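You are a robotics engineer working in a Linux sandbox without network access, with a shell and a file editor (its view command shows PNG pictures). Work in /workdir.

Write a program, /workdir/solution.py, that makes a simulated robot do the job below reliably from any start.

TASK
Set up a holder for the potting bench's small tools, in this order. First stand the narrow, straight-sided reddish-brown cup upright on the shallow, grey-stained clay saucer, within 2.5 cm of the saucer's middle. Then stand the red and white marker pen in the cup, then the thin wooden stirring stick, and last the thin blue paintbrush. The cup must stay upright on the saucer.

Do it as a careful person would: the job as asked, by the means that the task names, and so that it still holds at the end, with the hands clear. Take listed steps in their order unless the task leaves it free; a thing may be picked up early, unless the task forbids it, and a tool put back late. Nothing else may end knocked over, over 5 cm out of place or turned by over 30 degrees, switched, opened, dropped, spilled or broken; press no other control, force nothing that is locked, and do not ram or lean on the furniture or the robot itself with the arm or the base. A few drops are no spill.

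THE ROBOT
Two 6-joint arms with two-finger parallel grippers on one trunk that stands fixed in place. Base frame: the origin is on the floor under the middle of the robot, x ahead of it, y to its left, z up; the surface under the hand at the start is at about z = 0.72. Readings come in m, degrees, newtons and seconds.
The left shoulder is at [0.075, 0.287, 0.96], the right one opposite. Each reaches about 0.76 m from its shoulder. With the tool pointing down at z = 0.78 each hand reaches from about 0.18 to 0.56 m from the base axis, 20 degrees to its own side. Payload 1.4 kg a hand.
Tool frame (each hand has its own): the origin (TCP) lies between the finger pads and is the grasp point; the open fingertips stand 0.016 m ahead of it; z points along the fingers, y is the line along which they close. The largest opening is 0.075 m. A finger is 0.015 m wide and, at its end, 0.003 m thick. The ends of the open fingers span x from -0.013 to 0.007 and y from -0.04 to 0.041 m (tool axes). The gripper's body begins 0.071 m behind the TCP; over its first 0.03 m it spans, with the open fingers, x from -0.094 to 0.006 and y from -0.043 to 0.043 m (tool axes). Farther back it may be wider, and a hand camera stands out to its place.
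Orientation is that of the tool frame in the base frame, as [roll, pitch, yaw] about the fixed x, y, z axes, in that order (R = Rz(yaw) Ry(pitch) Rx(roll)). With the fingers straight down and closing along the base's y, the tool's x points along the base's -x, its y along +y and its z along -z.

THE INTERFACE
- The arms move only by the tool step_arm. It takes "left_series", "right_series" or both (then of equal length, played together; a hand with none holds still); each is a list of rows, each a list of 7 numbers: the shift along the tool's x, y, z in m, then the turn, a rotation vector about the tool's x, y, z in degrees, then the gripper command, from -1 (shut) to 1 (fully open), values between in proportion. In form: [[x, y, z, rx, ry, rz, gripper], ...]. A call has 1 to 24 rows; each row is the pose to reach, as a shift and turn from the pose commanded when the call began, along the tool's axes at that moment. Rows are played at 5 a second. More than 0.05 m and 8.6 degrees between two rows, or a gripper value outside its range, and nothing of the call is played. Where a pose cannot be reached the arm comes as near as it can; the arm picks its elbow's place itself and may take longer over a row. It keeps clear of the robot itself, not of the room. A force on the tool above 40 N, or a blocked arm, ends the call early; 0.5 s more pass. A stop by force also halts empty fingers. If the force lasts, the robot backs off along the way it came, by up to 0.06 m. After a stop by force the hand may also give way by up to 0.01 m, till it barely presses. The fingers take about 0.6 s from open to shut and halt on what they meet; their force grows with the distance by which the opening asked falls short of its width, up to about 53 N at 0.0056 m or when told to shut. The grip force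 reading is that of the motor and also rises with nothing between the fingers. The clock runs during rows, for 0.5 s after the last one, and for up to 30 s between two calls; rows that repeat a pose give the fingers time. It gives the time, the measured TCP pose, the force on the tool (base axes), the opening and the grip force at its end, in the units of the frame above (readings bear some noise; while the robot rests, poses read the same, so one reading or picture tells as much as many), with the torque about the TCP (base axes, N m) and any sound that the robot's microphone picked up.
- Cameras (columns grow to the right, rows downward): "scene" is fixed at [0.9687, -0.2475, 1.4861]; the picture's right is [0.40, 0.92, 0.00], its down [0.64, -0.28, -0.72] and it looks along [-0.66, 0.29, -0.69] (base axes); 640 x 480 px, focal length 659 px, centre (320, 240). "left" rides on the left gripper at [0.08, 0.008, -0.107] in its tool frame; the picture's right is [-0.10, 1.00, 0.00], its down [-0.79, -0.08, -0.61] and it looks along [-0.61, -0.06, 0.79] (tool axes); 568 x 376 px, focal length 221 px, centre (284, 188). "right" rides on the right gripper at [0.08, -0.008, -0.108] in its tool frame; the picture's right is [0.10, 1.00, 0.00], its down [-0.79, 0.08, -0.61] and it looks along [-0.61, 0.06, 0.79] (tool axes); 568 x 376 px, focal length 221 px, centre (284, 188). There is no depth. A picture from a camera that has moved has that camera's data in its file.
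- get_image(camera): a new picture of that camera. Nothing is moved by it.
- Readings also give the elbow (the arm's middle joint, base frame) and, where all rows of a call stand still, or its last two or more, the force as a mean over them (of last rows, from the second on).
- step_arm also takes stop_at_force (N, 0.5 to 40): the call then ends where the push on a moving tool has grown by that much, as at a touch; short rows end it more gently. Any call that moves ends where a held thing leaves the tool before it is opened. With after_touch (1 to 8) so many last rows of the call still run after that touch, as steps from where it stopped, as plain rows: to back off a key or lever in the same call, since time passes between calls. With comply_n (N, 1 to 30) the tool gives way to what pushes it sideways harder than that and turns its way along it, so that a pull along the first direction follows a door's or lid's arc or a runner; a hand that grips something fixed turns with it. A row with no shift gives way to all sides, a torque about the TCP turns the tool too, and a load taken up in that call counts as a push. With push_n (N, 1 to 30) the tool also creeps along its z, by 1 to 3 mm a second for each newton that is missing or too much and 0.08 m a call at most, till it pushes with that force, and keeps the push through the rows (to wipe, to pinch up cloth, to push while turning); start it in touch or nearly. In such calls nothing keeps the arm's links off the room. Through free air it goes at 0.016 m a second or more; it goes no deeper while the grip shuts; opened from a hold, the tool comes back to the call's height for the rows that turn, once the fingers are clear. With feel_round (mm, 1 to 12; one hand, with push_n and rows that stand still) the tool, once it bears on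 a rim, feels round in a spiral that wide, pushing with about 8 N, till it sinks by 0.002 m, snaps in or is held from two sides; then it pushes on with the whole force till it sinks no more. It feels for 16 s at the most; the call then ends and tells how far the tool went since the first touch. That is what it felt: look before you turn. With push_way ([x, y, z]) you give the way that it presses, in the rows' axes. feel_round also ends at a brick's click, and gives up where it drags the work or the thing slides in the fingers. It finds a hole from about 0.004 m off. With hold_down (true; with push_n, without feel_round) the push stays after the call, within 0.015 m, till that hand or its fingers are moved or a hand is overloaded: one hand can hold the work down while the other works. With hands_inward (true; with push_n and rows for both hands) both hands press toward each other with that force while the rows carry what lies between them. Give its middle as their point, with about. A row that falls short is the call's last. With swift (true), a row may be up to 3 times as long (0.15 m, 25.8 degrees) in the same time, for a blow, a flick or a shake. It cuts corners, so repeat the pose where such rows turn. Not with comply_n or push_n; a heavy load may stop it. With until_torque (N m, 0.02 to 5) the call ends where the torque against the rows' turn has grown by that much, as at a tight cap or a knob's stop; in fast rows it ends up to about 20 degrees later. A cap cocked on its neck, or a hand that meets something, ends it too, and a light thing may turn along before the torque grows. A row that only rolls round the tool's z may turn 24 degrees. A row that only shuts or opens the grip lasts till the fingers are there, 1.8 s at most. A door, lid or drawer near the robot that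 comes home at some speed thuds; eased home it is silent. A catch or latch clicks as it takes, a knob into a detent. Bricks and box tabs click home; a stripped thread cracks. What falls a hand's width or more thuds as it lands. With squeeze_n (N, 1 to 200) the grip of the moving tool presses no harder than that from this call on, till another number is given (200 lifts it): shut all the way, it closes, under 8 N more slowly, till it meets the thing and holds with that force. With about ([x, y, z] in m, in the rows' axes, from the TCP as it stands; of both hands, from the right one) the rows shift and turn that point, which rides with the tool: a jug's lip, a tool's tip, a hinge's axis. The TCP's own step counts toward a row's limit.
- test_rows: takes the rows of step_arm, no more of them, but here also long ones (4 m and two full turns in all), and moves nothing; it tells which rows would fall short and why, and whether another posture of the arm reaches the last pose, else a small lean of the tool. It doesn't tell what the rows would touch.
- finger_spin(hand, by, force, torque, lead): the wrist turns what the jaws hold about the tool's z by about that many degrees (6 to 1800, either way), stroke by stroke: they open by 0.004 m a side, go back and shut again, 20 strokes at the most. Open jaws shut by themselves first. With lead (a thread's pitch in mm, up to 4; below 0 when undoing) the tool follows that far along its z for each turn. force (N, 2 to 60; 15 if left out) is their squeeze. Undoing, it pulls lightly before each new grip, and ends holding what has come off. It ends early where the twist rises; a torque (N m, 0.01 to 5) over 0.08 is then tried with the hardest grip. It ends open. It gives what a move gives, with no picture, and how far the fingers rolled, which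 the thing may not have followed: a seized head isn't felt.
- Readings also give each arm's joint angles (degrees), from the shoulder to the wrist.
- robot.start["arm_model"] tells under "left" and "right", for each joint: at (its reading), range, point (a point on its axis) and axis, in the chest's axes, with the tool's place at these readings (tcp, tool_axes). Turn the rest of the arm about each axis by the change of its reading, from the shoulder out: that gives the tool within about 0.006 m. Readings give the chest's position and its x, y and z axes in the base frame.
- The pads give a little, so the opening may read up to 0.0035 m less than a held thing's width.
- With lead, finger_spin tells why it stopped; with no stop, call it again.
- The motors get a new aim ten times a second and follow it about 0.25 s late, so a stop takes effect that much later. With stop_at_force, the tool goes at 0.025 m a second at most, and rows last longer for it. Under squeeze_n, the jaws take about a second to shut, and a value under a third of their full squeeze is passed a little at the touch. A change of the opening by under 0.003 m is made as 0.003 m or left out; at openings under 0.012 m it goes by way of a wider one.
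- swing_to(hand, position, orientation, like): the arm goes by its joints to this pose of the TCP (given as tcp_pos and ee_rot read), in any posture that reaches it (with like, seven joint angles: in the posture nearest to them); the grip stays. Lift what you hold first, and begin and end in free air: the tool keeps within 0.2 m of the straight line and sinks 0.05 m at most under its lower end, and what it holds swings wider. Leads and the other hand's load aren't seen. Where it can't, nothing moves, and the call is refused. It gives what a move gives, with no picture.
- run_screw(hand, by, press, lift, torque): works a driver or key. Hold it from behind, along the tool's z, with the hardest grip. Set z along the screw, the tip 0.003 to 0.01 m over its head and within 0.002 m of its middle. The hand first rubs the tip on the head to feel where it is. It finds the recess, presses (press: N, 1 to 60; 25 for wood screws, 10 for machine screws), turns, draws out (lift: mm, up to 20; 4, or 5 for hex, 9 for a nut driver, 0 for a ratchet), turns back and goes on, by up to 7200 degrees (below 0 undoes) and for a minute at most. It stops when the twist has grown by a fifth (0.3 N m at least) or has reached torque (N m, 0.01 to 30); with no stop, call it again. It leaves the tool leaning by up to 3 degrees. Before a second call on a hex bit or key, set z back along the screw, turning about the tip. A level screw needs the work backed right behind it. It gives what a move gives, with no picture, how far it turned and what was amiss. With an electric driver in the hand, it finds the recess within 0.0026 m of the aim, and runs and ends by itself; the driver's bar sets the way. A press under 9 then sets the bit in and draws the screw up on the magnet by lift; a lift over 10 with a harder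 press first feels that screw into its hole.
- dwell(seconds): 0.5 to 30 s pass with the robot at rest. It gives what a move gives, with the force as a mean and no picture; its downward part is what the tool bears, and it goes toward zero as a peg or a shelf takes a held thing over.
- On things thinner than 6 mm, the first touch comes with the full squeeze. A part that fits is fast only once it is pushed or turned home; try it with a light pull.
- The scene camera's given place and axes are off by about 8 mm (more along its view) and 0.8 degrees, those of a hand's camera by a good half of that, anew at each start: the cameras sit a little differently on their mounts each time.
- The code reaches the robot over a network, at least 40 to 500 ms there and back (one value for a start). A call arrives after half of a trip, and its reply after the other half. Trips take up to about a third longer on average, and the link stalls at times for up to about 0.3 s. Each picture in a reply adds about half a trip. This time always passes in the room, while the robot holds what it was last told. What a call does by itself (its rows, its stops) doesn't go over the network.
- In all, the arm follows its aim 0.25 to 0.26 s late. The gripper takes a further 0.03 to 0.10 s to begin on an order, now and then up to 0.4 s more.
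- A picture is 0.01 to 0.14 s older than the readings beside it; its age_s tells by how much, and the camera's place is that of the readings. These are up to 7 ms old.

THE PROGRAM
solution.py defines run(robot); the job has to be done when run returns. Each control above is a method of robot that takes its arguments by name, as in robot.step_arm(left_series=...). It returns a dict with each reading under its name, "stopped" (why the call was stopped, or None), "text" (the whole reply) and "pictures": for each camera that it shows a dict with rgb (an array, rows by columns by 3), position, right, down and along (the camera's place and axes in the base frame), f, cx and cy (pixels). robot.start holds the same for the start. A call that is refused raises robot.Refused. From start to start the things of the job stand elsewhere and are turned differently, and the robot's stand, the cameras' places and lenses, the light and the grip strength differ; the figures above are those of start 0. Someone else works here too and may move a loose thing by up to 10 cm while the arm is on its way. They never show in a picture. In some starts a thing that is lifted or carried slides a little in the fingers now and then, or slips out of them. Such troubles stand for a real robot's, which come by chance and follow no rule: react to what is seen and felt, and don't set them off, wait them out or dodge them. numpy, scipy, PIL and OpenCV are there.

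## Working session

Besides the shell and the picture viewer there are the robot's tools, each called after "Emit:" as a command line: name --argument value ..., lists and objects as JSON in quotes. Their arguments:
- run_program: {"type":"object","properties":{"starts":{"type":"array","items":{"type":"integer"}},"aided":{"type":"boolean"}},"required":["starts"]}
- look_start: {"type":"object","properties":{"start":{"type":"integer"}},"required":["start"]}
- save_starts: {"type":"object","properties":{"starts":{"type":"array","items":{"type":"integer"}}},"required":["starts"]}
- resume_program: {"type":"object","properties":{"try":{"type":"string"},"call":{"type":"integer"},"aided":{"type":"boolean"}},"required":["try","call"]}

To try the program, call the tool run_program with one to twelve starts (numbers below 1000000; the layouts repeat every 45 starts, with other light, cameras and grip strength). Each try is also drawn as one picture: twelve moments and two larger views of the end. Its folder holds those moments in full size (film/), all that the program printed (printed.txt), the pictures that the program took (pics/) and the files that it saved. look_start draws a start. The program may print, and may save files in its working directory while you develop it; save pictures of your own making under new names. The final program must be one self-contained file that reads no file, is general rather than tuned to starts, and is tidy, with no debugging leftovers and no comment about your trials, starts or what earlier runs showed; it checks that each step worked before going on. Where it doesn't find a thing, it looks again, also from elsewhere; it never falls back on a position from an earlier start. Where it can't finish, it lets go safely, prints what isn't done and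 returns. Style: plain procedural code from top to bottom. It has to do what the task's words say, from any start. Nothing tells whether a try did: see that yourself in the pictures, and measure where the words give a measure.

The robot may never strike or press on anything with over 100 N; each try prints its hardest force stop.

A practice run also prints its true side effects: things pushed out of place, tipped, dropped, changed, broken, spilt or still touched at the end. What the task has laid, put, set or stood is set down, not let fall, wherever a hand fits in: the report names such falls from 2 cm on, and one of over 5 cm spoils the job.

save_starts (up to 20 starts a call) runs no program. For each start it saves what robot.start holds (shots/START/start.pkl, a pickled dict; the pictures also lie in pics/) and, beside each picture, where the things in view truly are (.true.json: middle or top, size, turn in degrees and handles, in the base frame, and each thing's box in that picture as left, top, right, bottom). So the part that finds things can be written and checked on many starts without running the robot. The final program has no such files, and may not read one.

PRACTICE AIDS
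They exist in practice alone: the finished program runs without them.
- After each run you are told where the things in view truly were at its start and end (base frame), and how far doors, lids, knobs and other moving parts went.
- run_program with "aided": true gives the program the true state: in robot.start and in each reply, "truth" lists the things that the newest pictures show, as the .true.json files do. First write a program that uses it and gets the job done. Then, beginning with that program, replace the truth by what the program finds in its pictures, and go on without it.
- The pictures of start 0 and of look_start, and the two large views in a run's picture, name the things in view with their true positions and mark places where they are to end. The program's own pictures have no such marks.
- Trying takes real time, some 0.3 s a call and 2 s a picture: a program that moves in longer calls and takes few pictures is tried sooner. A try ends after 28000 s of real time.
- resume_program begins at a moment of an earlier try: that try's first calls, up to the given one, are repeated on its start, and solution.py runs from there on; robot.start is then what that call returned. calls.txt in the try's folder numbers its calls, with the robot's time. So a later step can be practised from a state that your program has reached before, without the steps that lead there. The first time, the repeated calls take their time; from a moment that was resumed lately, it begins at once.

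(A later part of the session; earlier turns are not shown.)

```bash
cd /workdir && cat src/70_job.py dev/hook.py dev/build.sh dev/brief.sh dev/lg.py dev/ed.py
```

```text
# ---------------------------------------------------------------- the job

ORDER = ("cup",) + RODS
SURVEY_POSES = np.array([(0.38, 0.27, 0.99, -30, 25, 15), (0.28, 0.07, 0.97, -40, 5, -25), (0.27, 0.09, 0.96, 10, 35, -10),
                         (0.43, 0.09, 0.97, 15, 10, -45), (0.39, 0.28, 1.0, -20, 15, -90), (0.28, 0.3, 0.97, 10, 30, 45)])
SURVEY_SCATTER = np.array([0.03, 0.04, 0.015, 12, 8, 12])
OFF_MIDDLE = 0.018
ATTEMPTS = 12


def start_work(robot):
    """The program's state, from the first readings and pictures."""
    w = Record(robot=robot, arms={}, things={}, tried_grips=[], busy="right", calibrated=False,
               scene=make_view("scene", robot.start["pictures"]["scene"]))
    for hand in HANDS:
        p, R = read_pose(robot.start, hand)
        view = make_view(hand, robot.start["pictures"][hand])
        mount = (view.t - p) @ R, R.T @ view.R
        w.arms[hand] = Record(hand=hand, mount=mount, lens=mount[0], focal=view.f, sights=[], sag=np.zeros(6),
                              opening=FULL_OPENING, load=None, way_out=None)
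    note_reply(w, robot.start)
    map_obstacles(w, 0)
    for arm in w.arms.values():
        take_aim(w, arm)
    return w


def park(w, arm):
    if norm(true_pose(arm)[0] - rest_pose(arm.hand)[0]) > 0.03:
        travel(w, arm, rest_pose(arm.hand))


def calibrate(w, views):
    """True up the three cameras from a scene view and the hands' views of the bench."""
    scene, hand_views = views[0], views[1:]
    for hand, arm in w.arms.items():
        if not arm.sights:
            raise Trouble(f"the {hand} camera cannot make out the bench")
        arm.lens = find_lens(arm, [view for view in hand_views if view.name == hand])
    w.scene = true_up_scene_camera(w, scene)
    scene.t, scene.R = w.scene.t, w.scene.R
    w.map, w.calibrated = flatten(scene), True
    for arm in w.arms.values():
        arm.sights = []
    for view in hand_views:
        register(w, w.arms[view.name], view)
        if view.exact:
            extend_map(w, view)


def survey(w, scatter):
    """Look over the bench with all cameras, and find the things and the obstacles."""
    views = look(w, "scene")
    if not w.calibrated:
        w.map = flatten(views[0])
    for hand, arm in w.arms.items():
        arm.opening = FULL_OPENING
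        for numbers in SURVEY_POSES + scatter * RNG.uniform(-1, 1, SURVEY_POSES.shape):
            if has_room(w, arm, aimed(hand, *numbers), 1):
                travel(w, arm, aimed(hand, *numbers))
                views += look(w, hand)
        park(w, arm)
    if not w.calibrated:
        calibrate(w, views)
    views += look(w, "scene")
    w.things = {}
    for name in ("saucer",) + ORDER:
        found = find_anywhere(w, name, views)
        if found:
            w.things[name] = found
    spots = np.concatenate([view.points[:, :2] for arm in w.arms.values() for view in arm.sights])
    w.bare_spots = np.unique(np.round(spots / 0.02), axis=0) * 0.02
    map_obstacles(w, obstacle_heights(w, views))


def check(w, name, views, limit=0.015):
    """Make sure that the views show a thing within the limit of where it was, and note its pose if they settle it."""
    old, found = w.things[name], find_again(w, name, views)
    if not found:
        old.state = "unseen"
        raise Trouble(f"the {name} is not to be seen where it should be")
    if len(views) > 1 or found.state in ("standing", "lying"):
        w.things[name] = found
    if found.state != "in cup" and norm(ends(name, found) - ends(name, old)).max() > limit:
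        raise Trouble(f"the {name} has moved")


def is_done(w, name):
    thing, place = w.things.get(name), w.things.get(PLACE[name])
    if name == "cup":
        return bool(thing and place) and thing.state == "standing" and norm((thing.foot - place.foot)[:2]) < OFF_MIDDLE
    return bool(thing) and thing.state == "in cup"


def take(w, arm, name, plan):
    """Hover over the thing, line up on it by the hand's camera, grip it and lift it."""
    arm.opening = OPENING[name]
    hover = raised(grasp(name, w.things[name], plan, plan.grip)[1], HOVER[name])
    travel(w, arm, hover)
    arm.way_out = hover
    for height in (HOVER[name], CLOSE_OVER[name]):
        check(w, name, look(w, arm.hand, "scene"))
        load, pose = grasp(name, w.things[name], plan, plan.grip)
        if norm(raised(pose, height)[0] - true_pose(arm)[0]) > max(0.004, height / 8):
            move_straight(w, arm, raised(pose, height), tolerance=0.003)
        if height > CLOSE_OVER[name]:
            move_straight(w, arm, raised(pose, CLOSE_OVER[name]), tolerance=0.003)
    w.tried_grips.append(pose)
    if move_straight(w, arm, raised(pose, -0.002), pace=0.15, touching=True) > 0.011:
        raise Trouble(f"the fingers do not get down to the {name}")
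    set_grip(w, arm, 0)
    if not holds(arm, name):
        raise Trouble(f"the fingers missed the {name}")
    p, R = true_pose(arm)
    load.foot, load.axis = (pose[0] + pose[1] @ load.foot - p) @ R * [1, 0, 1], unit(pose[1] @ load.axis @ R * [1, 0, 1])
    arm.load, load.sag = load, arm.sag
    w.things = {key: thing for key, thing in w.things.items() if key != name and (name, thing.state) != ("cup", "in cup")}
    move_straight(w, arm, raised(pose, 0.05))
    arm.way_out = None


def load_pose(arm):
    p, R = true_pose(arm)
    return Record(foot=p + R @ arm.load.foot, axis=R @ arm.load.axis, state="held")


def lower_end(load, pose):
    return pose[0] + pose[1] @ ends(load.name, load)[int(load.flip)]


def release(w, arm, down, back, state):
    """Lower the load until it stands, let go and back off."""
    load = arm.load
    move_straight(w, arm, raised(down, -0.001), pace=0.2, touching=True)
    if load.name == "cup":
        arm.sag = load.sag
        move_straight(w, arm, raised(true_pose(arm), -0.002), touching=True)
    w.things[load.name] = thing = load_pose(arm)
    thing.state, arm.load, arm.way_out = state, None, back
    set_grip(w, arm, OPENING[load.name])
    move_straight(w, arm, back, touching=True)
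    arm.way_out = None


def lay_down(w, arm):
    """Put the load down on an open part of the bench."""
    name, state = arm.load.name, "standing" if arm.load.state == "standing" else "lying"
    (above,), down, back, _ = goal_poses(w, arm.load, "bench", plan_goal(w, arm, "bench"))
    travel(w, arm, above)
    move_straight(w, arm, raised(down, 0.012), tolerance=0.004)
    release(w, arm, down, back, state)
    check(w, name, look(w, arm.hand, "scene"), 0.03)


def watch(w, arm, place, limit=0.015):
    """Look with all three cameras where the place is and how the load now sits in the hand."""
    load = arm.load
    views = [view for view in look(w, "scene", OTHER[arm.hand], arm.hand) if view.exact or view.name != arm.hand]
    check(w, place, views, limit)
    p, R = true_pose(arm)
    found = find_close(load.name, views, load_pose(arm), p, R[:, 1], ends(place, w.things[place])[1, 2] + 0.002)
    if found.quality < SEEN:
        raise Trouble(f"the {load.name} cannot be made out in the hand")
    load.foot, load.axis = (found.foot - p) @ R, found.axis @ R
    return views


def bring(w, arm, place, goal):
    """Carry the load to above its place and post the other hand where it sees both; returns the goal for the way down."""
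    watcher, name = w.arms[OTHER[arm.hand]], arm.load.name
    for _ in range(3):
        goal = plan_goal(w, arm, place, goal)
        stages, down, back, _ = goal_poses(w, arm.load, place, goal)
        park(w, watcher)
        travel(w, arm, stages[0])
        swept = [arm_spheres(arm.hand, inverse(arm.hand, *pose), OPENING[name]) for pose in stages + [down, back]]
        points = w.things[place].foot + np.outer([SHAPES[place].length / 2, STAGES[place][0] + 0.06], UP)
        travel(w, watcher, plan_view(w, watcher, points, [np.concatenate(part) for part in zip(*swept)], [w.scene]))
        views = watch(w, arm, place, np.inf if place == "saucer" else 0.015)
        for rod in RODS:
            if is_done(w, rod):
                check(w, rod, views)
        goal = plan_goal(w, arm, place, goal)
        above = goal_poses(w, arm.load, place, goal)[0][0]
        if norm(above[0] - true_pose(arm)[0]) < 0.04 and has_room(w, arm, above, 0.5):
            travel(w, arm, above)
            arm.way_out = above
            return goal
    raise Trouble(f"the {name} cannot be brought to the {place}")


def enter(w, arm, place, goal):
    """Line the load up just above the rim of its place, dip it in and make sure that it is inside."""
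    load = arm.load
    entry = goal_poses(w, load, place, goal)[0][1]
    for _ in range(4):
        move_straight(w, arm, entry, pace=0.2, tolerance=0.0025)
        watch(w, arm, place)
        _, entry, inside = goal_poses(w, load, place, goal)[0]
        if norm((lower_end(load, entry) - lower_end(load, true_pose(arm)))[:2]) < (0.004 if place == "cup" else 0.008):
            break
    else:
        raise Trouble(f"the {load.name} cannot be lined up with the {place}")
    depth = lower_end(load, inside)[2]
    move_straight(w, arm, inside, pace=0.2, touching=True)
    watch(w, arm, place)
    end = lower_end(load, true_pose(arm))
    if norm((end - w.things[place].foot)[:2]) > CUP_BORE or end[2] > depth + 0.017:
        raise Trouble(f"the {load.name} did not go into the {place}")


def set_down(w, arm, place, goal):
    """Stand the load in its place, and make sure that it and all that was done before still stand."""
    name = arm.load.name
    goal = bring(w, arm, place, goal)
    enter(w, arm, place, goal)
    release(w, arm, *goal_poses(w, arm.load, place, goal)[1:3], "in cup" if place == "cup" else "standing")
    views = look(w, "scene", OTHER[arm.hand])
    for placed in ORDER[:ORDER.index(name) + 1]:
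        check(w, placed, views, 0.03)


def withdraw(w):
    """Back the working hand out of wherever it is, put down what it holds, and park both hands."""
    arm = w.arms[w.busy]
    if arm.load and not holds(arm, arm.load.name):
        arm.sag, arm.load = arm.load.sag, None
    if arm.way_out:
        way_out, arm.way_out = arm.way_out, None
        if not arm.load and not arm.opening:
            set_grip(w, arm, min(arm.width + 0.02, FULL_OPENING))
        move_straight(w, arm, way_out, touching=True)
    park(w, w.arms[OTHER[arm.hand]])
    if arm.load:
        lay_down(w, arm)
    park(w, arm)


def do_step(w, name, least):
    """Bring a thing to its place or, if no grip serves for that, lay it down in the open. Then look over all things."""
    for needed in (name, PLACE[name]):
        if needed not in w.things:
            raise Trouble(f"the {needed} is nowhere to be seen")
    plan = plan_transfer(w, name, PLACE[name], least) or plan_transfer(w, name, "bench") or plan_transfer(w, name, PLACE[name])
    if not plan:
        raise Trouble(f"no grip on the {name} is within reach and clear of other things")
    w.busy = plan.hand
    take(w, w.arms[plan.hand], name, plan)
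    if plan.place != "bench":
        set_down(w, w.arms[plan.hand], plan.place, plan.goal)
    withdraw(w)
    views = look(w, "scene")
    for other in list(w.things):
        check(w, other, views)


def do_job(w, attempt):
    survey(w, SURVEY_SCATTER * (attempt > 0))
    for name in ORDER:
        for least in (0.65, LEAST_MARGIN, LEAST_MARGIN):
            if not is_done(w, name):
                do_step(w, name, least)
        if not all(is_done(w, placed) for placed in ORDER[:ORDER.index(name) + 1]):
            raise Trouble(f"the step with the {name} has not worked")


def run(robot):
    w = start_work(robot)
    for attempt in range(ATTEMPTS + 1):
        try:
            withdraw(w)
            if attempt < ATTEMPTS:
                do_job(w, attempt)
            break
        except (Trouble, robot.Refused) as trouble:
            print(f"Interrupted: {trouble}.")
    undone = [name for name in ORDER if not is_done(w, name)]
    print(f"Not in place: {', '.join(undone)}." if undone else "The cup stands on the saucer with the three tools in it.")


# ================================================================ development hooks
import pickle as _pickle, time as _time, traceback as _traceback
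np.set_printoptions(suppress=True, linewidth=200, precision=1)
_NM = {'cup': 'stick cup', 'saucer': 'clay saucer', 'marker': 'marker pen', 'stick': 'stirring stick', 'brush': 'art brush'}
_D = Record(log=[], truth={}, n=0, fits=[], w=None, t=0.0, save=True)


_D.file = open('log.pkl', 'wb')


import builtins as _builtins
_D.text = open('dev.txt', 'w')


def print(*a):
    _builtins.print(*a, file=_D.text, flush=True)
    if not str(a[0]).startswith((' ', 'PLAN')): _builtins.print(f'[{_D.n}]', *a)


def _put(kind, x):
    _pickle.dump((kind, x), _D.file); _D.file.flush()


class _Proxy:
    def __init__(self, robot):
        self.robot, self.Refused = robot, robot.Refused
        self.start = robot.start
        _put('call', ('start', {}, _pack(robot.start)))
        self._truth(robot.start)

    def _truth(self, r):
        t = r.get('truth')
        if isinstance(t, dict): t = t.get('things')
        for x in t or []:
            o = _D.truth.get(x['name'])
            if o and 'centre' in x and x['name'] != getattr(_D, 'held', 0):
                d = np.linalg.norm(np.array(x['centre']) - o['centre'])
                if d > 0.012: print(f"   TRUTH [{_D.n}] {x['name']} moved {d * 1000:.0f} to {x['centre']} tilt {x.get('tilt')}")
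            _D.truth[x['name']] = x

    def __getattr__(self, k):
        def call(**kw):
            r = getattr(self.robot, k)(**kw)
            _D.n += 1; _D.t = r.get('time', _D.t)
            _put('call', (k, kw, _pack(r)))
            self._truth(r)
            if r.get('stopped'): print('   STOPPED', _D.n, r['stopped'])
            return r
        return call


def _pack(r):
    r = {k: v for k, v in r.items() if k not in ('arm_model',)}
    r['pictures'] = {c: dict(p, rgb=cv2.imencode('.png', p['rgb'])[1]) for c, p in (r.get('pictures') or {}).items()}
    return r


def _wrap(name, after):
    f = globals()[name]
    def g(*a, **k):
        t = _time.time(); r = f(*a, **k); after(r, _time.time() - t, *a, **k); return r
    globals()[name] = g


def _on_fit(r, dt, name, state, views, *a, **k):
    c = r.foot + r.axis * SHAPES[name].length / 2
    t = _D.truth.get(_NM[name]); e = ''
    if t: e = f" err{(c - t['centre']) * 1000} tilt {np.degrees(np.arccos(abs(r.axis[2]))):.0f}/{t.get('tilt')}"
    print(f"   [{_D.n}] fit {name} {state} q{r.quality:.2f} tot{r.total:.2f} c{c * 1000} az{azimuth(r.axis) / DEG:.0f} el{np.arcsin(r.axis[2]) / DEG:.0f}{e} {dt:.1f}s")
    _put('fit', dict(n=_D.n, name=name, state=state, foot=r.foot, axis=r.axis, q=r.quality, truth=t,
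                        views=[dict(name=v.name, t=v.t, R=v.R, call=getattr(v, 'call', 0)) for v in views]))


def _on_view(r, dt, name, picture):
    r.call = _D.n


def _on_register(r, dt, w, arm, view):
    print(f"   [{view.call}] view {arm.hand} exact={view.exact} n={len(getattr(view, 'points', []))}",
          *((view.gap[:3] * 1000, view.gap[3:] / DEG, 'news', (view.gap - _D.guess)[:3] * 1000) if view.exact else ()))


_register = register
def register(w, arm, view):
    _D.guess = expected_gap(arm, view.q); _register(w, arm, view)


def _on_move(r, dt, w, arm, pose, *a, **k):
    g = pose_gap(true_pose(arm), pose)
    print(f"   [{_D.n}] t={_D.t:.0f} at {arm.hand} {pose[0] * 1000} q{(arm.q / DEG).round().astype(int)} err{g[:3] * 1000} {norm(g[3:]) / DEG:.1f}deg F{np.array(w.reply[arm.hand + '_wrist_force'])} w{arm.width * 1000:.1f} {dt:.1f}s")


def _on_plan(p, dt, w, name, place, *a):
    print(f"PLAN {name} to {place} " + (f"{p.hand} side{p.side} flip{p.flip} v{p.value:.2f} s{p.grip[0] * 1000:.0f} tilt{p.grip[1] / DEG:.0f} spin{p.grip[2] / DEG:.0f} goal{p.goal[0] / DEG:.0f}{p.goal[1:] * 1000} {dt:.1f}s" if p else 'none'))


_wrap('fit', _on_fit); _wrap('make_view', _on_view); _wrap('register', _on_register)
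_wrap('move_straight', _on_move); _wrap('travel', _on_move); _wrap('plan_transfer', _on_plan)
_wrap('plan_goal', lambda y, dt, *a: print(f"   goal {y[0] / DEG:.0f}{y[1:] * 1000} {dt:.1f}s"))
_wrap('set_grip', lambda r, dt, w, arm, o: print(f"   [{_D.n}] grip {arm.hand} {o * 1000:.0f} -> {arm.width * 1000:.1f} {w.reply[arm.hand + '_grasp_force']}N"))
_wrap('watch', lambda r, dt, w, arm, *a: print(f"   load foot{arm.load.foot * 1000} axis{arm.load.axis * 100}"))
_wrap('find_lens', lambda r, dt, arm, v: print(f"   lens {(r - arm.mount[0]) * 1000}"))
_wrap('true_up_scene_camera', lambda r, dt, w, s: print(f"   scene {(r.t - s.t) * 1000} {(rotvec(r.R @ s.R.T) / DEG).round(2).tolist()}"))
_wrap('map_obstacles', lambda r, dt, w, *a: _put('solid', np.packbits(w.distances < 0)))
_wrap('start_work', lambda r, dt, *a: setattr(_D, 'w', r))
_run = run


def run(robot):
    t = _time.time()
    try:
        _run(_Proxy(robot))
    except Exception:
        print(_traceback.format_exc())
    import resource
    print(f'END calls {_D.n} sim {_D.t:.0f}s real {_time.time() - t:.0f}s cpu {_time.process_time():.0f}s peak {resource.getrusage(0).ru_maxrss / 1000:.0f}MB')
#!/bin/bash
cd /workdir; cat src/[0-9]*.py > solution.py
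if [ "$1" != final ]; then cat dev/hook.py >> solution.py; fi
python3 -c "import ast;ast.parse(open('solution.py').read())" && wc -l solution.py
#!/bin/bash
# brief.sh run from to : dev.txt between two call numbers, without survey noise
awk -v a=$2 -v b=$3 'match($0,/\[[0-9]+\]/){n=substr($0,RSTART+1,RLENGTH-2)+0} n>=a&&n<=b' /workdir/runs/$1/dev.txt | grep -vE "${4:-^NOTHING}" | sed -E 's/^ +//; s/ +/ /g; s/\[ /[/g; s/ [0-9.]+s$//' | awk '{k=$1 $2 $3 $4; if($2=="fit"&&k==p)next; p=k; print}' | cut -c1-150
import sys; sys.path.insert(0,'/workdir/dev'); sys.path.insert(0,'/workdir')
from core import *
import pickle,glob
from tools_sheet import sheet
np.set_printoptions(suppress=True,linewidth=220,precision=2)
def load(run):
    d=run if '/' in run else sorted(glob.glob(f'/workdir/runs/{run}*'))[-1]
    f=open(d+'/log.pkl','rb'); x=pickle.load(f)
    if isinstance(x,dict): return x
    D=dict(log=[],fits=[],solid=[])
    while True:
        D[{'call':'log','fit':'fits','solid':'solid'}[x[0]]].append(x[1])
        try: x=pickle.load(f)
        except Exception: return D
def pic(D,call,cam):
    p=D['log'][call][2]['pictures'][cam]; return dict(p,rgb=cv2.imdecode(p['rgb'],1))
def view_of(D,v):
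    x=make_view(v['name'],pic(D,v['call'],v['name'])); x.t,x.R,x.call=v['t'],v['R'],v['call']; x.rgb=pic(D,v['call'],v['name'])['rgb']; return x
def overlay(view,name,foot,axis,size=300,col=(0,255,0),img=None):
    b=SHAPES[name]; c=foot+axis*b.length/2; uv=project(view,c); dist=max(((c-view.t)@view.R)[2],0.03)
    half=min(max(b.length,2*b.radius)*0.75*view.f/dist,260); s=size/(2*half)
    M=np.array([[s,0,size/2-s*uv[0]],[0,s,size/2-s*uv[1]]]); im=cv2.warpAffine(np.ascontiguousarray(view.rgb[...,::-1]) if img is None else img,M,(size,size),flags=cv2.INTER_CUBIC)
    T=triad(axis,np.array([0.3,0.5,0.1]))
    for h in (0,b.length):
        P=foot+h*axis+b.radius*(heading(np.arange(0,6.28,0.3 if b.radius>0.02 else 1.0))@T[:,[1,2,0]].T)
        for u in project(view,P): cv2.circle(im,tuple((M@np.r_[u,1]).round().astype(int).clip(-9999,9999).tolist()),1,col,-1)
    return im
def show_fits(D,sel,out='/workdir/tmp/a.png',cols=6,size=300):
    ims=[];lab=[]
    for f in D['fits']:
        if sel(f):
            for v in f['views']:
                x=view_of(D,v); ims.append(overlay(x,f['name'],f['foot'],f['axis'],size))
                q=outline_score(f['name'],f['foot'][None],f['axis'][None],x,0,0.808 if f['state']=='in cup' else 0)[0]
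                lab.append(f"{f['n']} {f['name'][:3]} {f['state'][:4]} {v['name'][0]} {q:.2f}")
    sheet(ims,out,cols,1,lab)
def joints(D,a,b):
    aim={}; prev={}
    for n,(k,kw,r) in enumerate(D['log']):
        if k=='get_image': continue
        q={h:inverse(h,*read_pose(r,h)) for h in HANDS}
        if k=='swing_to': aim[kw['hand']]=(np.array(kw['position']),Rotation.from_euler('xyz',kw['orientation'],degrees=True).as_matrix())
        if k=='step_arm':
            h=[x for x in HANDS if x+'_series' in kw][0]; rows=np.array(kw[h+'_series']); p,R=aim[h]; a0=inverse(h,p,R)
            aim[h]=(p+R@rows[-1,:3],R@turn(rows[-1,3:6]*DEG)); a1=inverse(h,*aim[h])
            if a<=n<=b: print(n,h[0],len(rows),'daim',(a1-a0)/DEG,'dq',(q[h]-prev[h])/DEG,'lag',(a1-q[h])/DEG)
        prev=q
def sub(f,a,b,c=1):
    f='/workdir/'+f; s=open(f).read(); assert s.count(a)>=1,(f,a); open(f,'w').write(s.replace(a,b) if c==0 else s.replace(a,b,c))
def cut(f,a,b,new):
    f='/workdir/'+f; s=open(f).read(); i=s.index(a); j=s.index(b,i) if b else len(s); open(f,'w').write(s[:i]+new+s[j:])
```

```bash
cd /workdir && ls runs | tail -12; dev/brief.sh 009_start97 130 320 'view ' | head -150
```

```text
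008_start72
008_start76
008_start78
008_start82
009_start103
009_start107
009_start109
009_start117
009_start121
009_start123
009_start127
009_start97
[130] grip right 0 -> 16.1 17.7N
TRUTH [131] marker pen moved 47 to [0.324, -0.185, 0.776] tilt 0
[131] t=323 at right [345.6 -128.6 785.6] q[35 43 95 51 -5 -26] err[0.4 0.6 -0.4] 0.3deg F[1.2 1.4 -2.5] w16.1
goal 91[-6.5 3.2 2.9 -1.4]
TRUTH [132] marker pen moved 58 to [0.378, -0.164, 0.777] tilt 26
TRUTH [133] marker pen moved 190 to [0.519, -0.092, 0.882] tilt 71
TRUTH [134] marker pen moved 43 to [0.549, -0.069, 0.903] tilt 86
[134] t=336 at right [537.3 -61.9 964.6] q[34 21 111 -22 -33 14] err[-1.3 0.1 -2.4] 0.8deg F[4.1 1.7 0.1] w16.1
[136] t=345 at left [418. 65.2 811.8] q[-21 27 124 -6 -49 92] err[-0.1 0.9 -0.8] 0.3deg F[0. -0.2 1.5] w75.0
[139] fit cup standing q0.47 tot0.91 c[521.3 -52.4 765. ] az0 el90 err[-10.7 12.6 0. ] tilt 0/0
[139] fit marker held q0.67 tot1.25 c[539.5 -55.9 903. ] az-37 el84 err[-9.5 13.1 -1. ] tilt 6/86
load foot[121.8 3.8 37.4] axis[-97.4 -1.1 -22.6]
goal 91[-6.5 3.2 2.9 -1.4]
[140] t=348 at right [535.7 -66.3 967.9] q[33 20 110 -17 -32 15] err[-1.6 -0.4 -2.7] 0.4deg F[-0.7 -0.3 -4.5] w16.1
TRUTH [141] marker pen moved 21 to [0.545, -0.076, 0.885] tilt 84
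[141] t=350 at right [532.5 -64.8 942.9] q[34 23 112 -22 -33 15] err[-0.2 -0.9 0.9] 0.4deg F[1.2 0. 2.7] w16.1
[144] fit cup standing q0.45 tot0.90 c[521.1 -52.3 765. ] az0 el90 err[-10.9 12.7 0. ] tilt 0/0
[144] fit marker held q0.68 tot1.31 c[534.5 -63.1 884.4] az-24 el83 err[-10.5 12.9 -0.6] tilt 7/84
load foot[119.8 1.1 39.3] axis[-97.2 -1.1 -23.3]
[145] t=353 at right [530.7 -61.8 941.8] q[34 23 112 -22 -32 16] err[-0.1 -0.5 -1.5] 0.2deg F[-0.9 -1.5 0.1] w16.1
[148] fit cup standing q0.46 tot0.89 c[521.2 -52.6 765. ] az0 el90 err[-10.8 12.4 0. ] tilt 0/0
[148] fit marker held q0.66 tot1.31 c[533.4 -59.1 881. ] az-24 el82 err[-9.6 12.9 -1. ] tilt 8/83
load foot[119.9 0.8 39.5] axis[-97.3 -1. -23.2]
TRUTH [149] marker pen moved 33 to [0.541, -0.07, 0.849] tilt 84
[149] t=357 at right [526.2 -60. 906.9] q[34 27 116 -29 -33 16] err[0.4 -0.7 0.4] 0.4deg F[1.1 -0.3 1. ] w16.1
[152] fit cup standing q0.45 tot0.88 c[522.2 -52.1 765. ] az0 el90 err[-9.8 12.9 0. ] tilt 0/0
[152] fit marker held q0.58 tot1.16 c[531.5 -57.1 851.7] az-19 el81 err[-9.5 12.9 2.7] tilt 9/84
load foot[116.6 0.2 38.1] axis[-97.8 0.6 -20.8]
TRUTH [153] marker pen moved 53 to [0.534, -0.066, 0.797] tilt 85
[153] t=362 at right [517.9 -57.4 852.3] q[36 35 121 -43 -34 17] err[0.5 -0.2 2.7] 0.3deg F[-0.2 -1.3 2.6] w16.1
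[154] grip right 40 -> 40.0 0.1N
[155] t=367 at right [451.8 -59.1 891.2] q[42 20 132 -39 -41 20] err[1.7 1. 4. ] 1.3deg F[4. 1.5 -3.2] w40.0
[157] fit cup standing q0.43 tot0.74 c[521.5 -53. 765. ] az0 el90 err[-10.5 12. 0. ] tilt 0/0
[157] fit marker in cup q0.75 tot1.37 c[534. -59.6 796.3] az-39 el75 err[-9. 12.4 0.3] tilt 15/77
[159] t=376 at left [290. 300. 1000.] q[0 0 97 80 -1 1] err[0.9 -0.5 0.3] 0.4deg F[0.5 -0.1 -2. ] w75.0
[160] t=381 at right [290. -300. 1000.] q[-1 0 99 79 -1 -1] err[0.5 -0.7 1.4] 1.0deg F[2. 0.1 -3.1] w40.0
[161] fit saucer standing q0.61 tot0.61 c[513.6 -57.8 730. ] az0 el90 err[-10.4 13.2 0. ] tilt 0/0
[161] fit stick lying q0.65 tot0.65 c[564.2 114.5 724. ] az136 el0 err[-14.8 15.5 0. ] tilt 90/90
[161] fit brush lying q0.68 tot0.68 c[378.8 26. 724.5] az29 el0 err[-13.2 10. -0.5] tilt 90/0
[161] fit cup standing q0.33 tot0.33 c[521.4 -52.3 765. ] az0 el90 err[-10.6 12.7 0. ] tilt 0/0
[161] fit marker in cup q0.66 tot0.66 c[536.3 -58.1 795.6] az-58 el76 err[-6.7 13.9 -0.4] tilt 14/77
PLAN stick to cup left side-1 flipFalse v-0.71 s129 tilt22 spin0 goal-59[-16.7 -4.1 -7.6 10.7]
[162] t=390 at left [532.9 144.5 785.7] q[-17 49 75 32 -11 26] err[0.1 1.2 -0.1] 0.4deg F[-4.9 2.1 0.9] w28.1
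[164] fit stick lying q0.70 tot1.36 c[565.1 113.7 724. ] az136 el0 err[-13.9 14.7 0. ] tilt 90/90
[165] t=394 at left [533.8 143.8 749.7] q[-17 53 78 26 -11 26] err[0.2 -0.6 0.1] 0.1deg F[3.5 0. 1. ] w28.1
[167] fit stick lying q0.68 tot1.25 c[565.1 113.7 724. ] az136 el0 err[-13.9 14.7 0. ] tilt 90/90
[168] t=396 at left [533.7 143.8 733.7] q[-17 54 79 23 -11 26] err[-0.3 0.8 -0.5] 0.2deg F[-1.6 0.3 1.6] w28.1
STOPPED 169 stopped in row 2 (left hand): the held thing left the tool; the commanded pose is now the measured one
Interrupted: the left arm stopped: stopped in row 2 (left hand): the held thing left the tool; the commanded pose is now the measured one.
[171] grip left 20 -> 20.0 0.0N
[172] t=403 at left [532.9 144.5 785.7] q[-17 48 77 31 -11 26] err[-1.2 0.4 -1.2] 0.2deg F[-0.1 1.7 -2.7] w20.0
[173] t=407 at left [290. 300. 1000.] q[0 -1 97 80 -1 1] err[-0.5 0.7 -0.6] 0.3deg F[1.5 -0.9 0.2] w20.0
[175] t=411 at left [381.7 293.6 1001.8] q[2 -8 105 51 -15 37] err[-0.2 -0.3 1.4] 0.2deg F[2.8 -0.1 2.6] w74.7
[177] t=416 at left [287.6 47. 972.6] q[-46 15 85 69 0 -29] err[0. 0.3 -2.4] 0.5deg F[-2. 3. -1.7] w74.7
[179] t=420 at left [248.5 111.5 953.7] q[-61 -17 124 53 35 -84] err[-0.1 -0.9 2.3] 0.4deg F[0.8 -1.7 2.2] w74.7
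[181] t=424 at left [438.6 116.3 964.5] q[-24 28 68 74 4 -80] err[-2.2 0.4 -2.1] 0.3deg F[-5.9 1. -2.2] w74.7
[185] t=431 at left [393.3 278.8 997.3] q[3 6 92 70 -4 -74] err[-0.9 0.7 0.6] 0.2deg F[6. -0.1 3.2] w74.7
[188] t=439 at left [286.4 290.1 976.7] q[-16 -30 127 50 15 9] err[-1.4 -0.5 0.5] 0.4deg F[2.2 0.1 1.9] w74.7
[190] t=444 at right [351.1 -309.5 1003.6] q[-5 -11 110 56 15 -54] err[0.3 -0.7 -1.5] 0.6deg F[0.4 1.6 -0.6] w75.0
[192] t=448 at right [280.3 -52.9 964.6] q[44 17 90 67 0 21] err[-1.8 0.4 -6.6] 1.0deg F[-1.3 -4.1 -1.7] w75.0
[194] t=452 at right [250.1 -116.5 970.9] q[52 -8 114 62 -28 66] err[-0.5 1.3 1.1] 0.4deg F[-0.4 -2.1 0.1] w75.0
[196] t=456 at right [421.4 -66.8 981.5] q[29 26 72 67 -10 68] err[-1.3 -2.3 -5. ] 0.6deg F[-3.4 -1.3 -1.2] w75.0
[198] t=460 at right [369.1 -257.4 1005.9] q[-3 4 95 69 4 55] err[-0.3 -0.8 1.3] 0.8deg F[3.9 1. 0.8] w75.0
[200] t=466 at right [263.9 -286.6 973.6] q[15 -24 125 58 -14 -11] err[1.2 0.2 2.4] 0.3deg F[2.9 0. 1.4] w75.0
[202] t=469 at right [290. -300. 1000.] q[-1 2 99 79 -1 -1] err[1.4 0.3 -2.2] 0.5deg F[-2.8 1. -2.4] w75.0
[203] fit saucer standing q0.69 tot6.90 c[513.4 -58. 730. ] az0 el90 err[-10.6 13. 0. ] tilt 0/0
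[203] fit cup standing q0.61 tot4.64 c[521.7 -51.5 765. ] az0 el90 err[-10.3 13.5 0. ] tilt 0/0
[203] fit cup lying q0.29 tot1.85 c[537. -57.2 750. ] az164 el0 err[5. 7.8 -15. ] tilt 90/0
[203] fit cup propped q0.39 tot2.67 c[524. -50.5 762.2] az-168 el-81 err[-8. 14.5 -2.8] tilt 9/0
[203] fit marker in cup q0.77 tot4.90 c[534.3 -59.9 797.6] az-40 el75 err[-8.7 12.1 1.6] tilt 15/77
[203] fit marker lying q0.20 tot0.84 c[564.1 -31.5 729. ] az156 el0 err[21.1 40.5 -67. ] tilt 90/77
[203] fit marker propped q0.19 tot0.56 c[565.1 -32.6 727.1] az155 el-0 err[22.1 39.4 -68.9] tilt 90/77
[203] fit stick in cup q0.12 tot0.11 c[546. -40.9 819.4] az25 el79 err[-37. -142.9 95.4] tilt 11/90
[203] fit stick lying q0.60 tot5.50 c[568.1 116.7 724. ] az134 el0 err[-14.9 14.7 0. ] tilt 90/90
[203] fit stick propped q0.61 tot5.15 c[567.9 116.7 724.2] az134 el0 err[-15.1 14.7 0.2] tilt 90/90
[203] fit brush in cup q0.03 tot0.10 c[540.2 -61.4 833.6] az-37 el67 err[148.2 -77.4 108.6] tilt 23/0
[203] fit brush lying q0.69 tot5.92 c[381.4 27.4 724.5] az28 el0 err[-10.6 11.4 -0.5] tilt 90/0
[203] fit brush propped q0.80 tot6.00 c[381. 27.3 724.8] az28 el1 err[-11. 11.3 -0.2] tilt 89/0
PLAN stick to cup none
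PLAN stick to bench left side-1 flipTrue v-0.13 s42 tilt31 spin-0 goal-143[407.8 182. ]
[204] t=503 at left [596.9 86.8 785.5] q[-20 62 54 32 -14 24] err[2.1 1. -2.7] 0.4deg F[-7.4 2. -0.4] w28.1
[206] fit stick lying q0.72 tot1.01 c[568.3 116.5 724. ] az134 el0 err[-14.7 14.5 0. ] tilt 90/90
[208] t=508 at left [597.2 86.7 749.5] q[-20 65 57 27 -14 24] err[-1.3 1.1 -2.4] 0.4deg F[-7.2 2.6 1. ] w28.1
[210] fit stick lying q0.57 tot0.93 c[568.1 116.8 724. ] az134 el0 err[-14.9 14.8 0. ] tilt 90/90
[211] t=510 at left [597.1 87.1 733.5] q[-20 66 58 24 -14 24] err[-0.8 -0.3 0. ] 0.2deg F[-2.5 0.9 1. ] w28.1
[212] grip left 0 -> 0.2 0.1N
Interrupted: the fingers missed the stick.
[213] grip left 20 -> 20.2 0.1N
[214] t=517 at left [596.9 86.8 785.5] q[-20 62 55 32 -14 24] err[-0.1 -0.2 -1.1] 0.3deg F[2.6 -0.6 -2.9] w20.2
[215] t=522 at left [290. 300. 1000.] q[0 0 97 80 -1 1] err[-0.9 1.2 1.1] 0.1deg F[1.7 -0.1 -0.1] w20.2
[217] t=525 at left [364.4 294.6 984.2] q[3 -9 110 49 -15 32] err[0.6 0.6 1.7] 0.2deg F[3.2 -0.6 1.9] w75.0
[219] t=530 at left [268. 84. 960.5] q[-44 12 92 70 -1 -23] err[-0.4 -0.7 -2.5] 0.3deg F[-1.6 1.9 -0.2] w75.0
[221] t=533 at left [273.3 105.4 968.3] q[-54 -14 119 48 27 -54] err[-0.5 -0.4 2.7] 0.4deg F[1.9 -1.7 2.6] w75.0
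[223] t=539 at left [420. 85.3 980.5] q[-28 28 66 80 3 -105] err[0.8 0.4 -2.4] 0.6deg F[-4.8 3.1 -2.1] w75.0
[226] t=547 at left [261.2 266.4 977. ] q[-33 -35 132 53 25 10] err[-0.9 0.4 0.2] 0.4deg F[1.2 -1.5 1.8] w75.0
[228] t=552 at left [290. 300. 1000.] q[0 0 97 80 -1 1] err[0.2 0.7 -1.8] 0.6deg F[-2. -0.5 -1.7] w75.0
[229] fit saucer standing q0.65 tot3.47 c[513.4 -57.5 730. ] az0 el90 err[-10.6 13.5 0. ] tilt 0/0
[229] fit cup standing q0.59 tot2.35 c[521.9 -51.2 765. ] az0 el90 err[-10.1 13.8 0. ] tilt 0/0
[229] fit cup lying q0.28 tot0.92 c[536.2 -46.1 750. ] az177 el0 err[4.2 18.9 -15. ] tilt 90/0
[229] fit cup propped q0.28 tot0.71 c[534.7 -45.2 751.2] az176 el-2 err[2.7 19.8 -13.8] tilt 88/0
[229] fit marker in cup q0.79 tot3.34 c[535.7 -59.6 796.8] az-44 el77 err[-7.3 12.4 0.8] tilt 13/77
[229] fit marker lying q0.34 tot0.57 c[448.4 -114.7 729. ] az45 el0 err[-94.6 -42.7 -67. ] tilt 90/77
[229] fit marker propped q0.60 tot0.91 c[500.3 -88.9 790.1] az37 el24 err[-42.7 -16.9 -5.9] tilt 66/77
[229] fit stick in cup q0.01 tot0.01 c[510.6 -33.9 810.4] az-46 el-63 err[-77.4 -141.9 86.4] tilt 27/90
[229] fit stick lying q0.62 tot3.59 c[572.9 123. 724. ] az135 el0 err[-15.1 15. 0. ] tilt 90/90
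[229] fit stick propped q0.64 tot3.37 c[572.9 123. 723.7] az135 el1 err[-15.1 15. -0.3] tilt 89/90
[229] fit brush in cup q0.08 tot0.16 c[536.7 -82.9 834.8] az-76 el68 err[144.7 -98.9 109.8] tilt 22/0
[229] fit brush lying q0.72 tot4.07 c[381.2 27.2 724.5] az28 el0 err[-10.8 11.2 -0.5] tilt 90/0
[229] fit brush propped q0.78 tot4.11 c[380.8 27.1 724.8] az28 el1 err[-11.2 11.1 -0.2] tilt 89/0
PLAN stick to cup left side-1 flipFalse v-1.64 s162 tilt37 spin-2 goal164[13.7 13.3 -1.8 14.1]
[230] t=568 at left [515.9 179. 785.2] q[-11 36 105 3 -19 30] err[0.1 0.7 -0.7] 0.2deg F[-1.4 0.9 1.2] w28.3
[232] fit stick lying q0.67 tot1.26 c[573.9 122. 724. ] az136 el0 err[-14.1 14. 0. ] tilt 90/90
[233] t=572 at left [516.6 177.7 749.2] q[-11 41 107 -5 -19 30] err[0.9 0.7 0.3] 0.1deg F[0.8 0.5 2.6] w28.3
[235] fit stick lying q0.70 tot1.33 c[573.2 123. 724. ] az136 el0 err[-14.8 15. 0. ] tilt 90/90
[236] t=574 at left [515.8 178.7 749.2] q[-11 41 108 -6 -19 30] err[-1.2 0.6 -2.4] 0.2deg F[3.7 -0.6 -2.8] w28.3
[237] t=576 at left [515.8 178.7 733.2] q[-11 43 108 -8 -19 30] err[0. -0. 0.7] 0.1deg F[-3.1 1.4 2. ] w28.3
[238] grip left 0 -> 0.0 32.4N
Interrupted: the fingers missed the stick.
[239] grip left 20 -> 20.0 0.0N
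[240] t=582 at left [515.9 179. 785.2] q[-11 36 107 1 -20 30] err[0.7 0.4 0.5] 0.2deg F[0.3 -0.5 -1.9] w20.0
[241] t=586 at left [290. 300. 1000.] q[0 -1 97 80 -1 1] err[-1. -0.3 2.5] 0.6deg F[-0.2 -0.1 -2.9] w20.0
[243] t=591 at left [369.2 300.5 986.9] q[1 0 100 63 -13 58] err[0.2 0.8 -2.8] 0.7deg F[-0.8 -0.5 0.8] w74.7
[245] t=595 at left [282.5 96.8 958.3] q[-40 4 100 62 0 -35] err[2.1 -4.1 0.5] 0.8deg F[-0.6 1.1 2. ] w74.7
[247] t=598 at left [295. 106.7 958.7] q[-50 -12 120 44 27 -53] err[-1.7 0.8 1.5] 0.1deg F[2.3 -1.7 1.8] w74.7
[249] t=603 at left [419.9 101.4 966.1] q[-26 28 68 76 3 -80] err[-0.4 2. -1.4] 0.5deg F[-4.7 2.7 -1.9] w74.7
[251] t=606 at left [393.5 240.2 1001.9] q[0 -4 104 56 -10 -75] err[-0.4 0. 1.6] 0.4deg F[3.3 -1.2 2.5] w74.7
[254] t=615 at left [304.6 334.9 983.5] q[2 -34 130 44 -2 53] err[0.3 0. 1.1] 0.3deg F[0.5 0. 2.6] w74.7
[256] t=620 at left [290. 300. 1000.] q[0 0 97 80 -1 1] err[0.2 -1.3 -2.9] 0.6deg F[-3.5 0.8 -2.8] w74.7
[257] fit saucer standing q0.61 tot3.37 c[513.6 -57.5 730. ] az0 el90 err[-10.4 13.5 0. ] tilt 0/0
[257] fit cup standing q0.60 tot2.97 c[522.2 -51.9 765. ] az0 el90 err[-9.8 13.1 0. ] tilt 0/0
[257] fit cup lying q0.30 tot1.12 c[537.3 -57.7 750. ] az159 el0 err[5.3 7.3 -15. ] tilt 90/0
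[257] fit cup propped q0.34 tot1.04 c[517.7 -49.9 768.4] az179 el-75 err[-14.3 15.1 3.4] tilt 15/0
[257] fit marker in cup q0.79 tot4.79 c[534.1 -59.4 796.6] az-41 el74 err[-8.9 12.6 0.6] tilt 16/77
[257] fit marker lying q0.34 tot0.60 c[448.5 -114.5 729. ] az45 el0 err[-94.5 -42.5 -67. ] tilt 90/77
[257] fit marker propped q0.66 tot0.99 c[548.2 -64.3 845. ] az35 el29 err[5.2 7.7 49. ] tilt 61/77
[257] fit stick in cup q0.02 tot0.03 c[515.1 -38.2 814.6] az-48 el-69 err[-78.9 -151.2 90.6] tilt 21/90
[257] fit stick lying q0.66 tot4.46 c[578.8 128.8 724. ] az-46 el0 err[-15.2 15.8 0. ] tilt 90/90
[257] fit stick propped q0.66 tot4.22 c[579. 128.5 724. ] az-46 el-1 err[-15. 15.5 -0. ] tilt 89/90
[257] fit brush in cup q0.06 tot0.15 c[540.8 -62.1 834.5] az-49 el68 err[148.8 -78.1 109.5] tilt 22/0
[257] fit brush lying q0.68 tot3.66 c[381.2 27.2 724.5] az28 el0 err[-10.8 11.2 -0.5] tilt 90/0
[257] fit brush propped q0.73 tot3.67 c[380.6 27.1 725. ] az28 el1 err[-11.4 11.1 -0. ] tilt 89/0
PLAN stick to cup left side1 flipTrue v-2.35 s13 tilt-35 spin-3 goal167[13.3 11.8 4. 13.1]
[258] t=637 at left [519.7 190.5 785.3] q[-8 39 100 11 -24 32] err[-3.4 1. -2.7] 0.7deg F[-2.3 0.5 3.1] w28.1
[260] fit stick lying q0.68 tot1.30 c[580. 127.7 724. ] az-46 el0 err[-14. 14.7 0. ] tilt 90/90
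[261] t=640 at left [520.7 189.2 749.3] q[-8 44 101 4 -24 32] err[1.4 0.4 0.3] 0.4deg F[0. -0.8 2. ] w28.1
[263] fit stick lying q0.72 tot1.32 c[579.9 127.8 724. ] az-46 el0 err[-14.1 14.8 0. ] tilt 90/90
[264] t=643 at left [520.5 189.3 733.3] q[-8 46 102 1 -24 32] err[0.3 0.2 0.6] 0.4deg F[1.4 0.4 2.5] w28.1
[265] grip left 0 -> 0.7 0.2N
Interrupted: the fingers missed the stick.
[266] grip left 21 -> 20.7 0.0N
```

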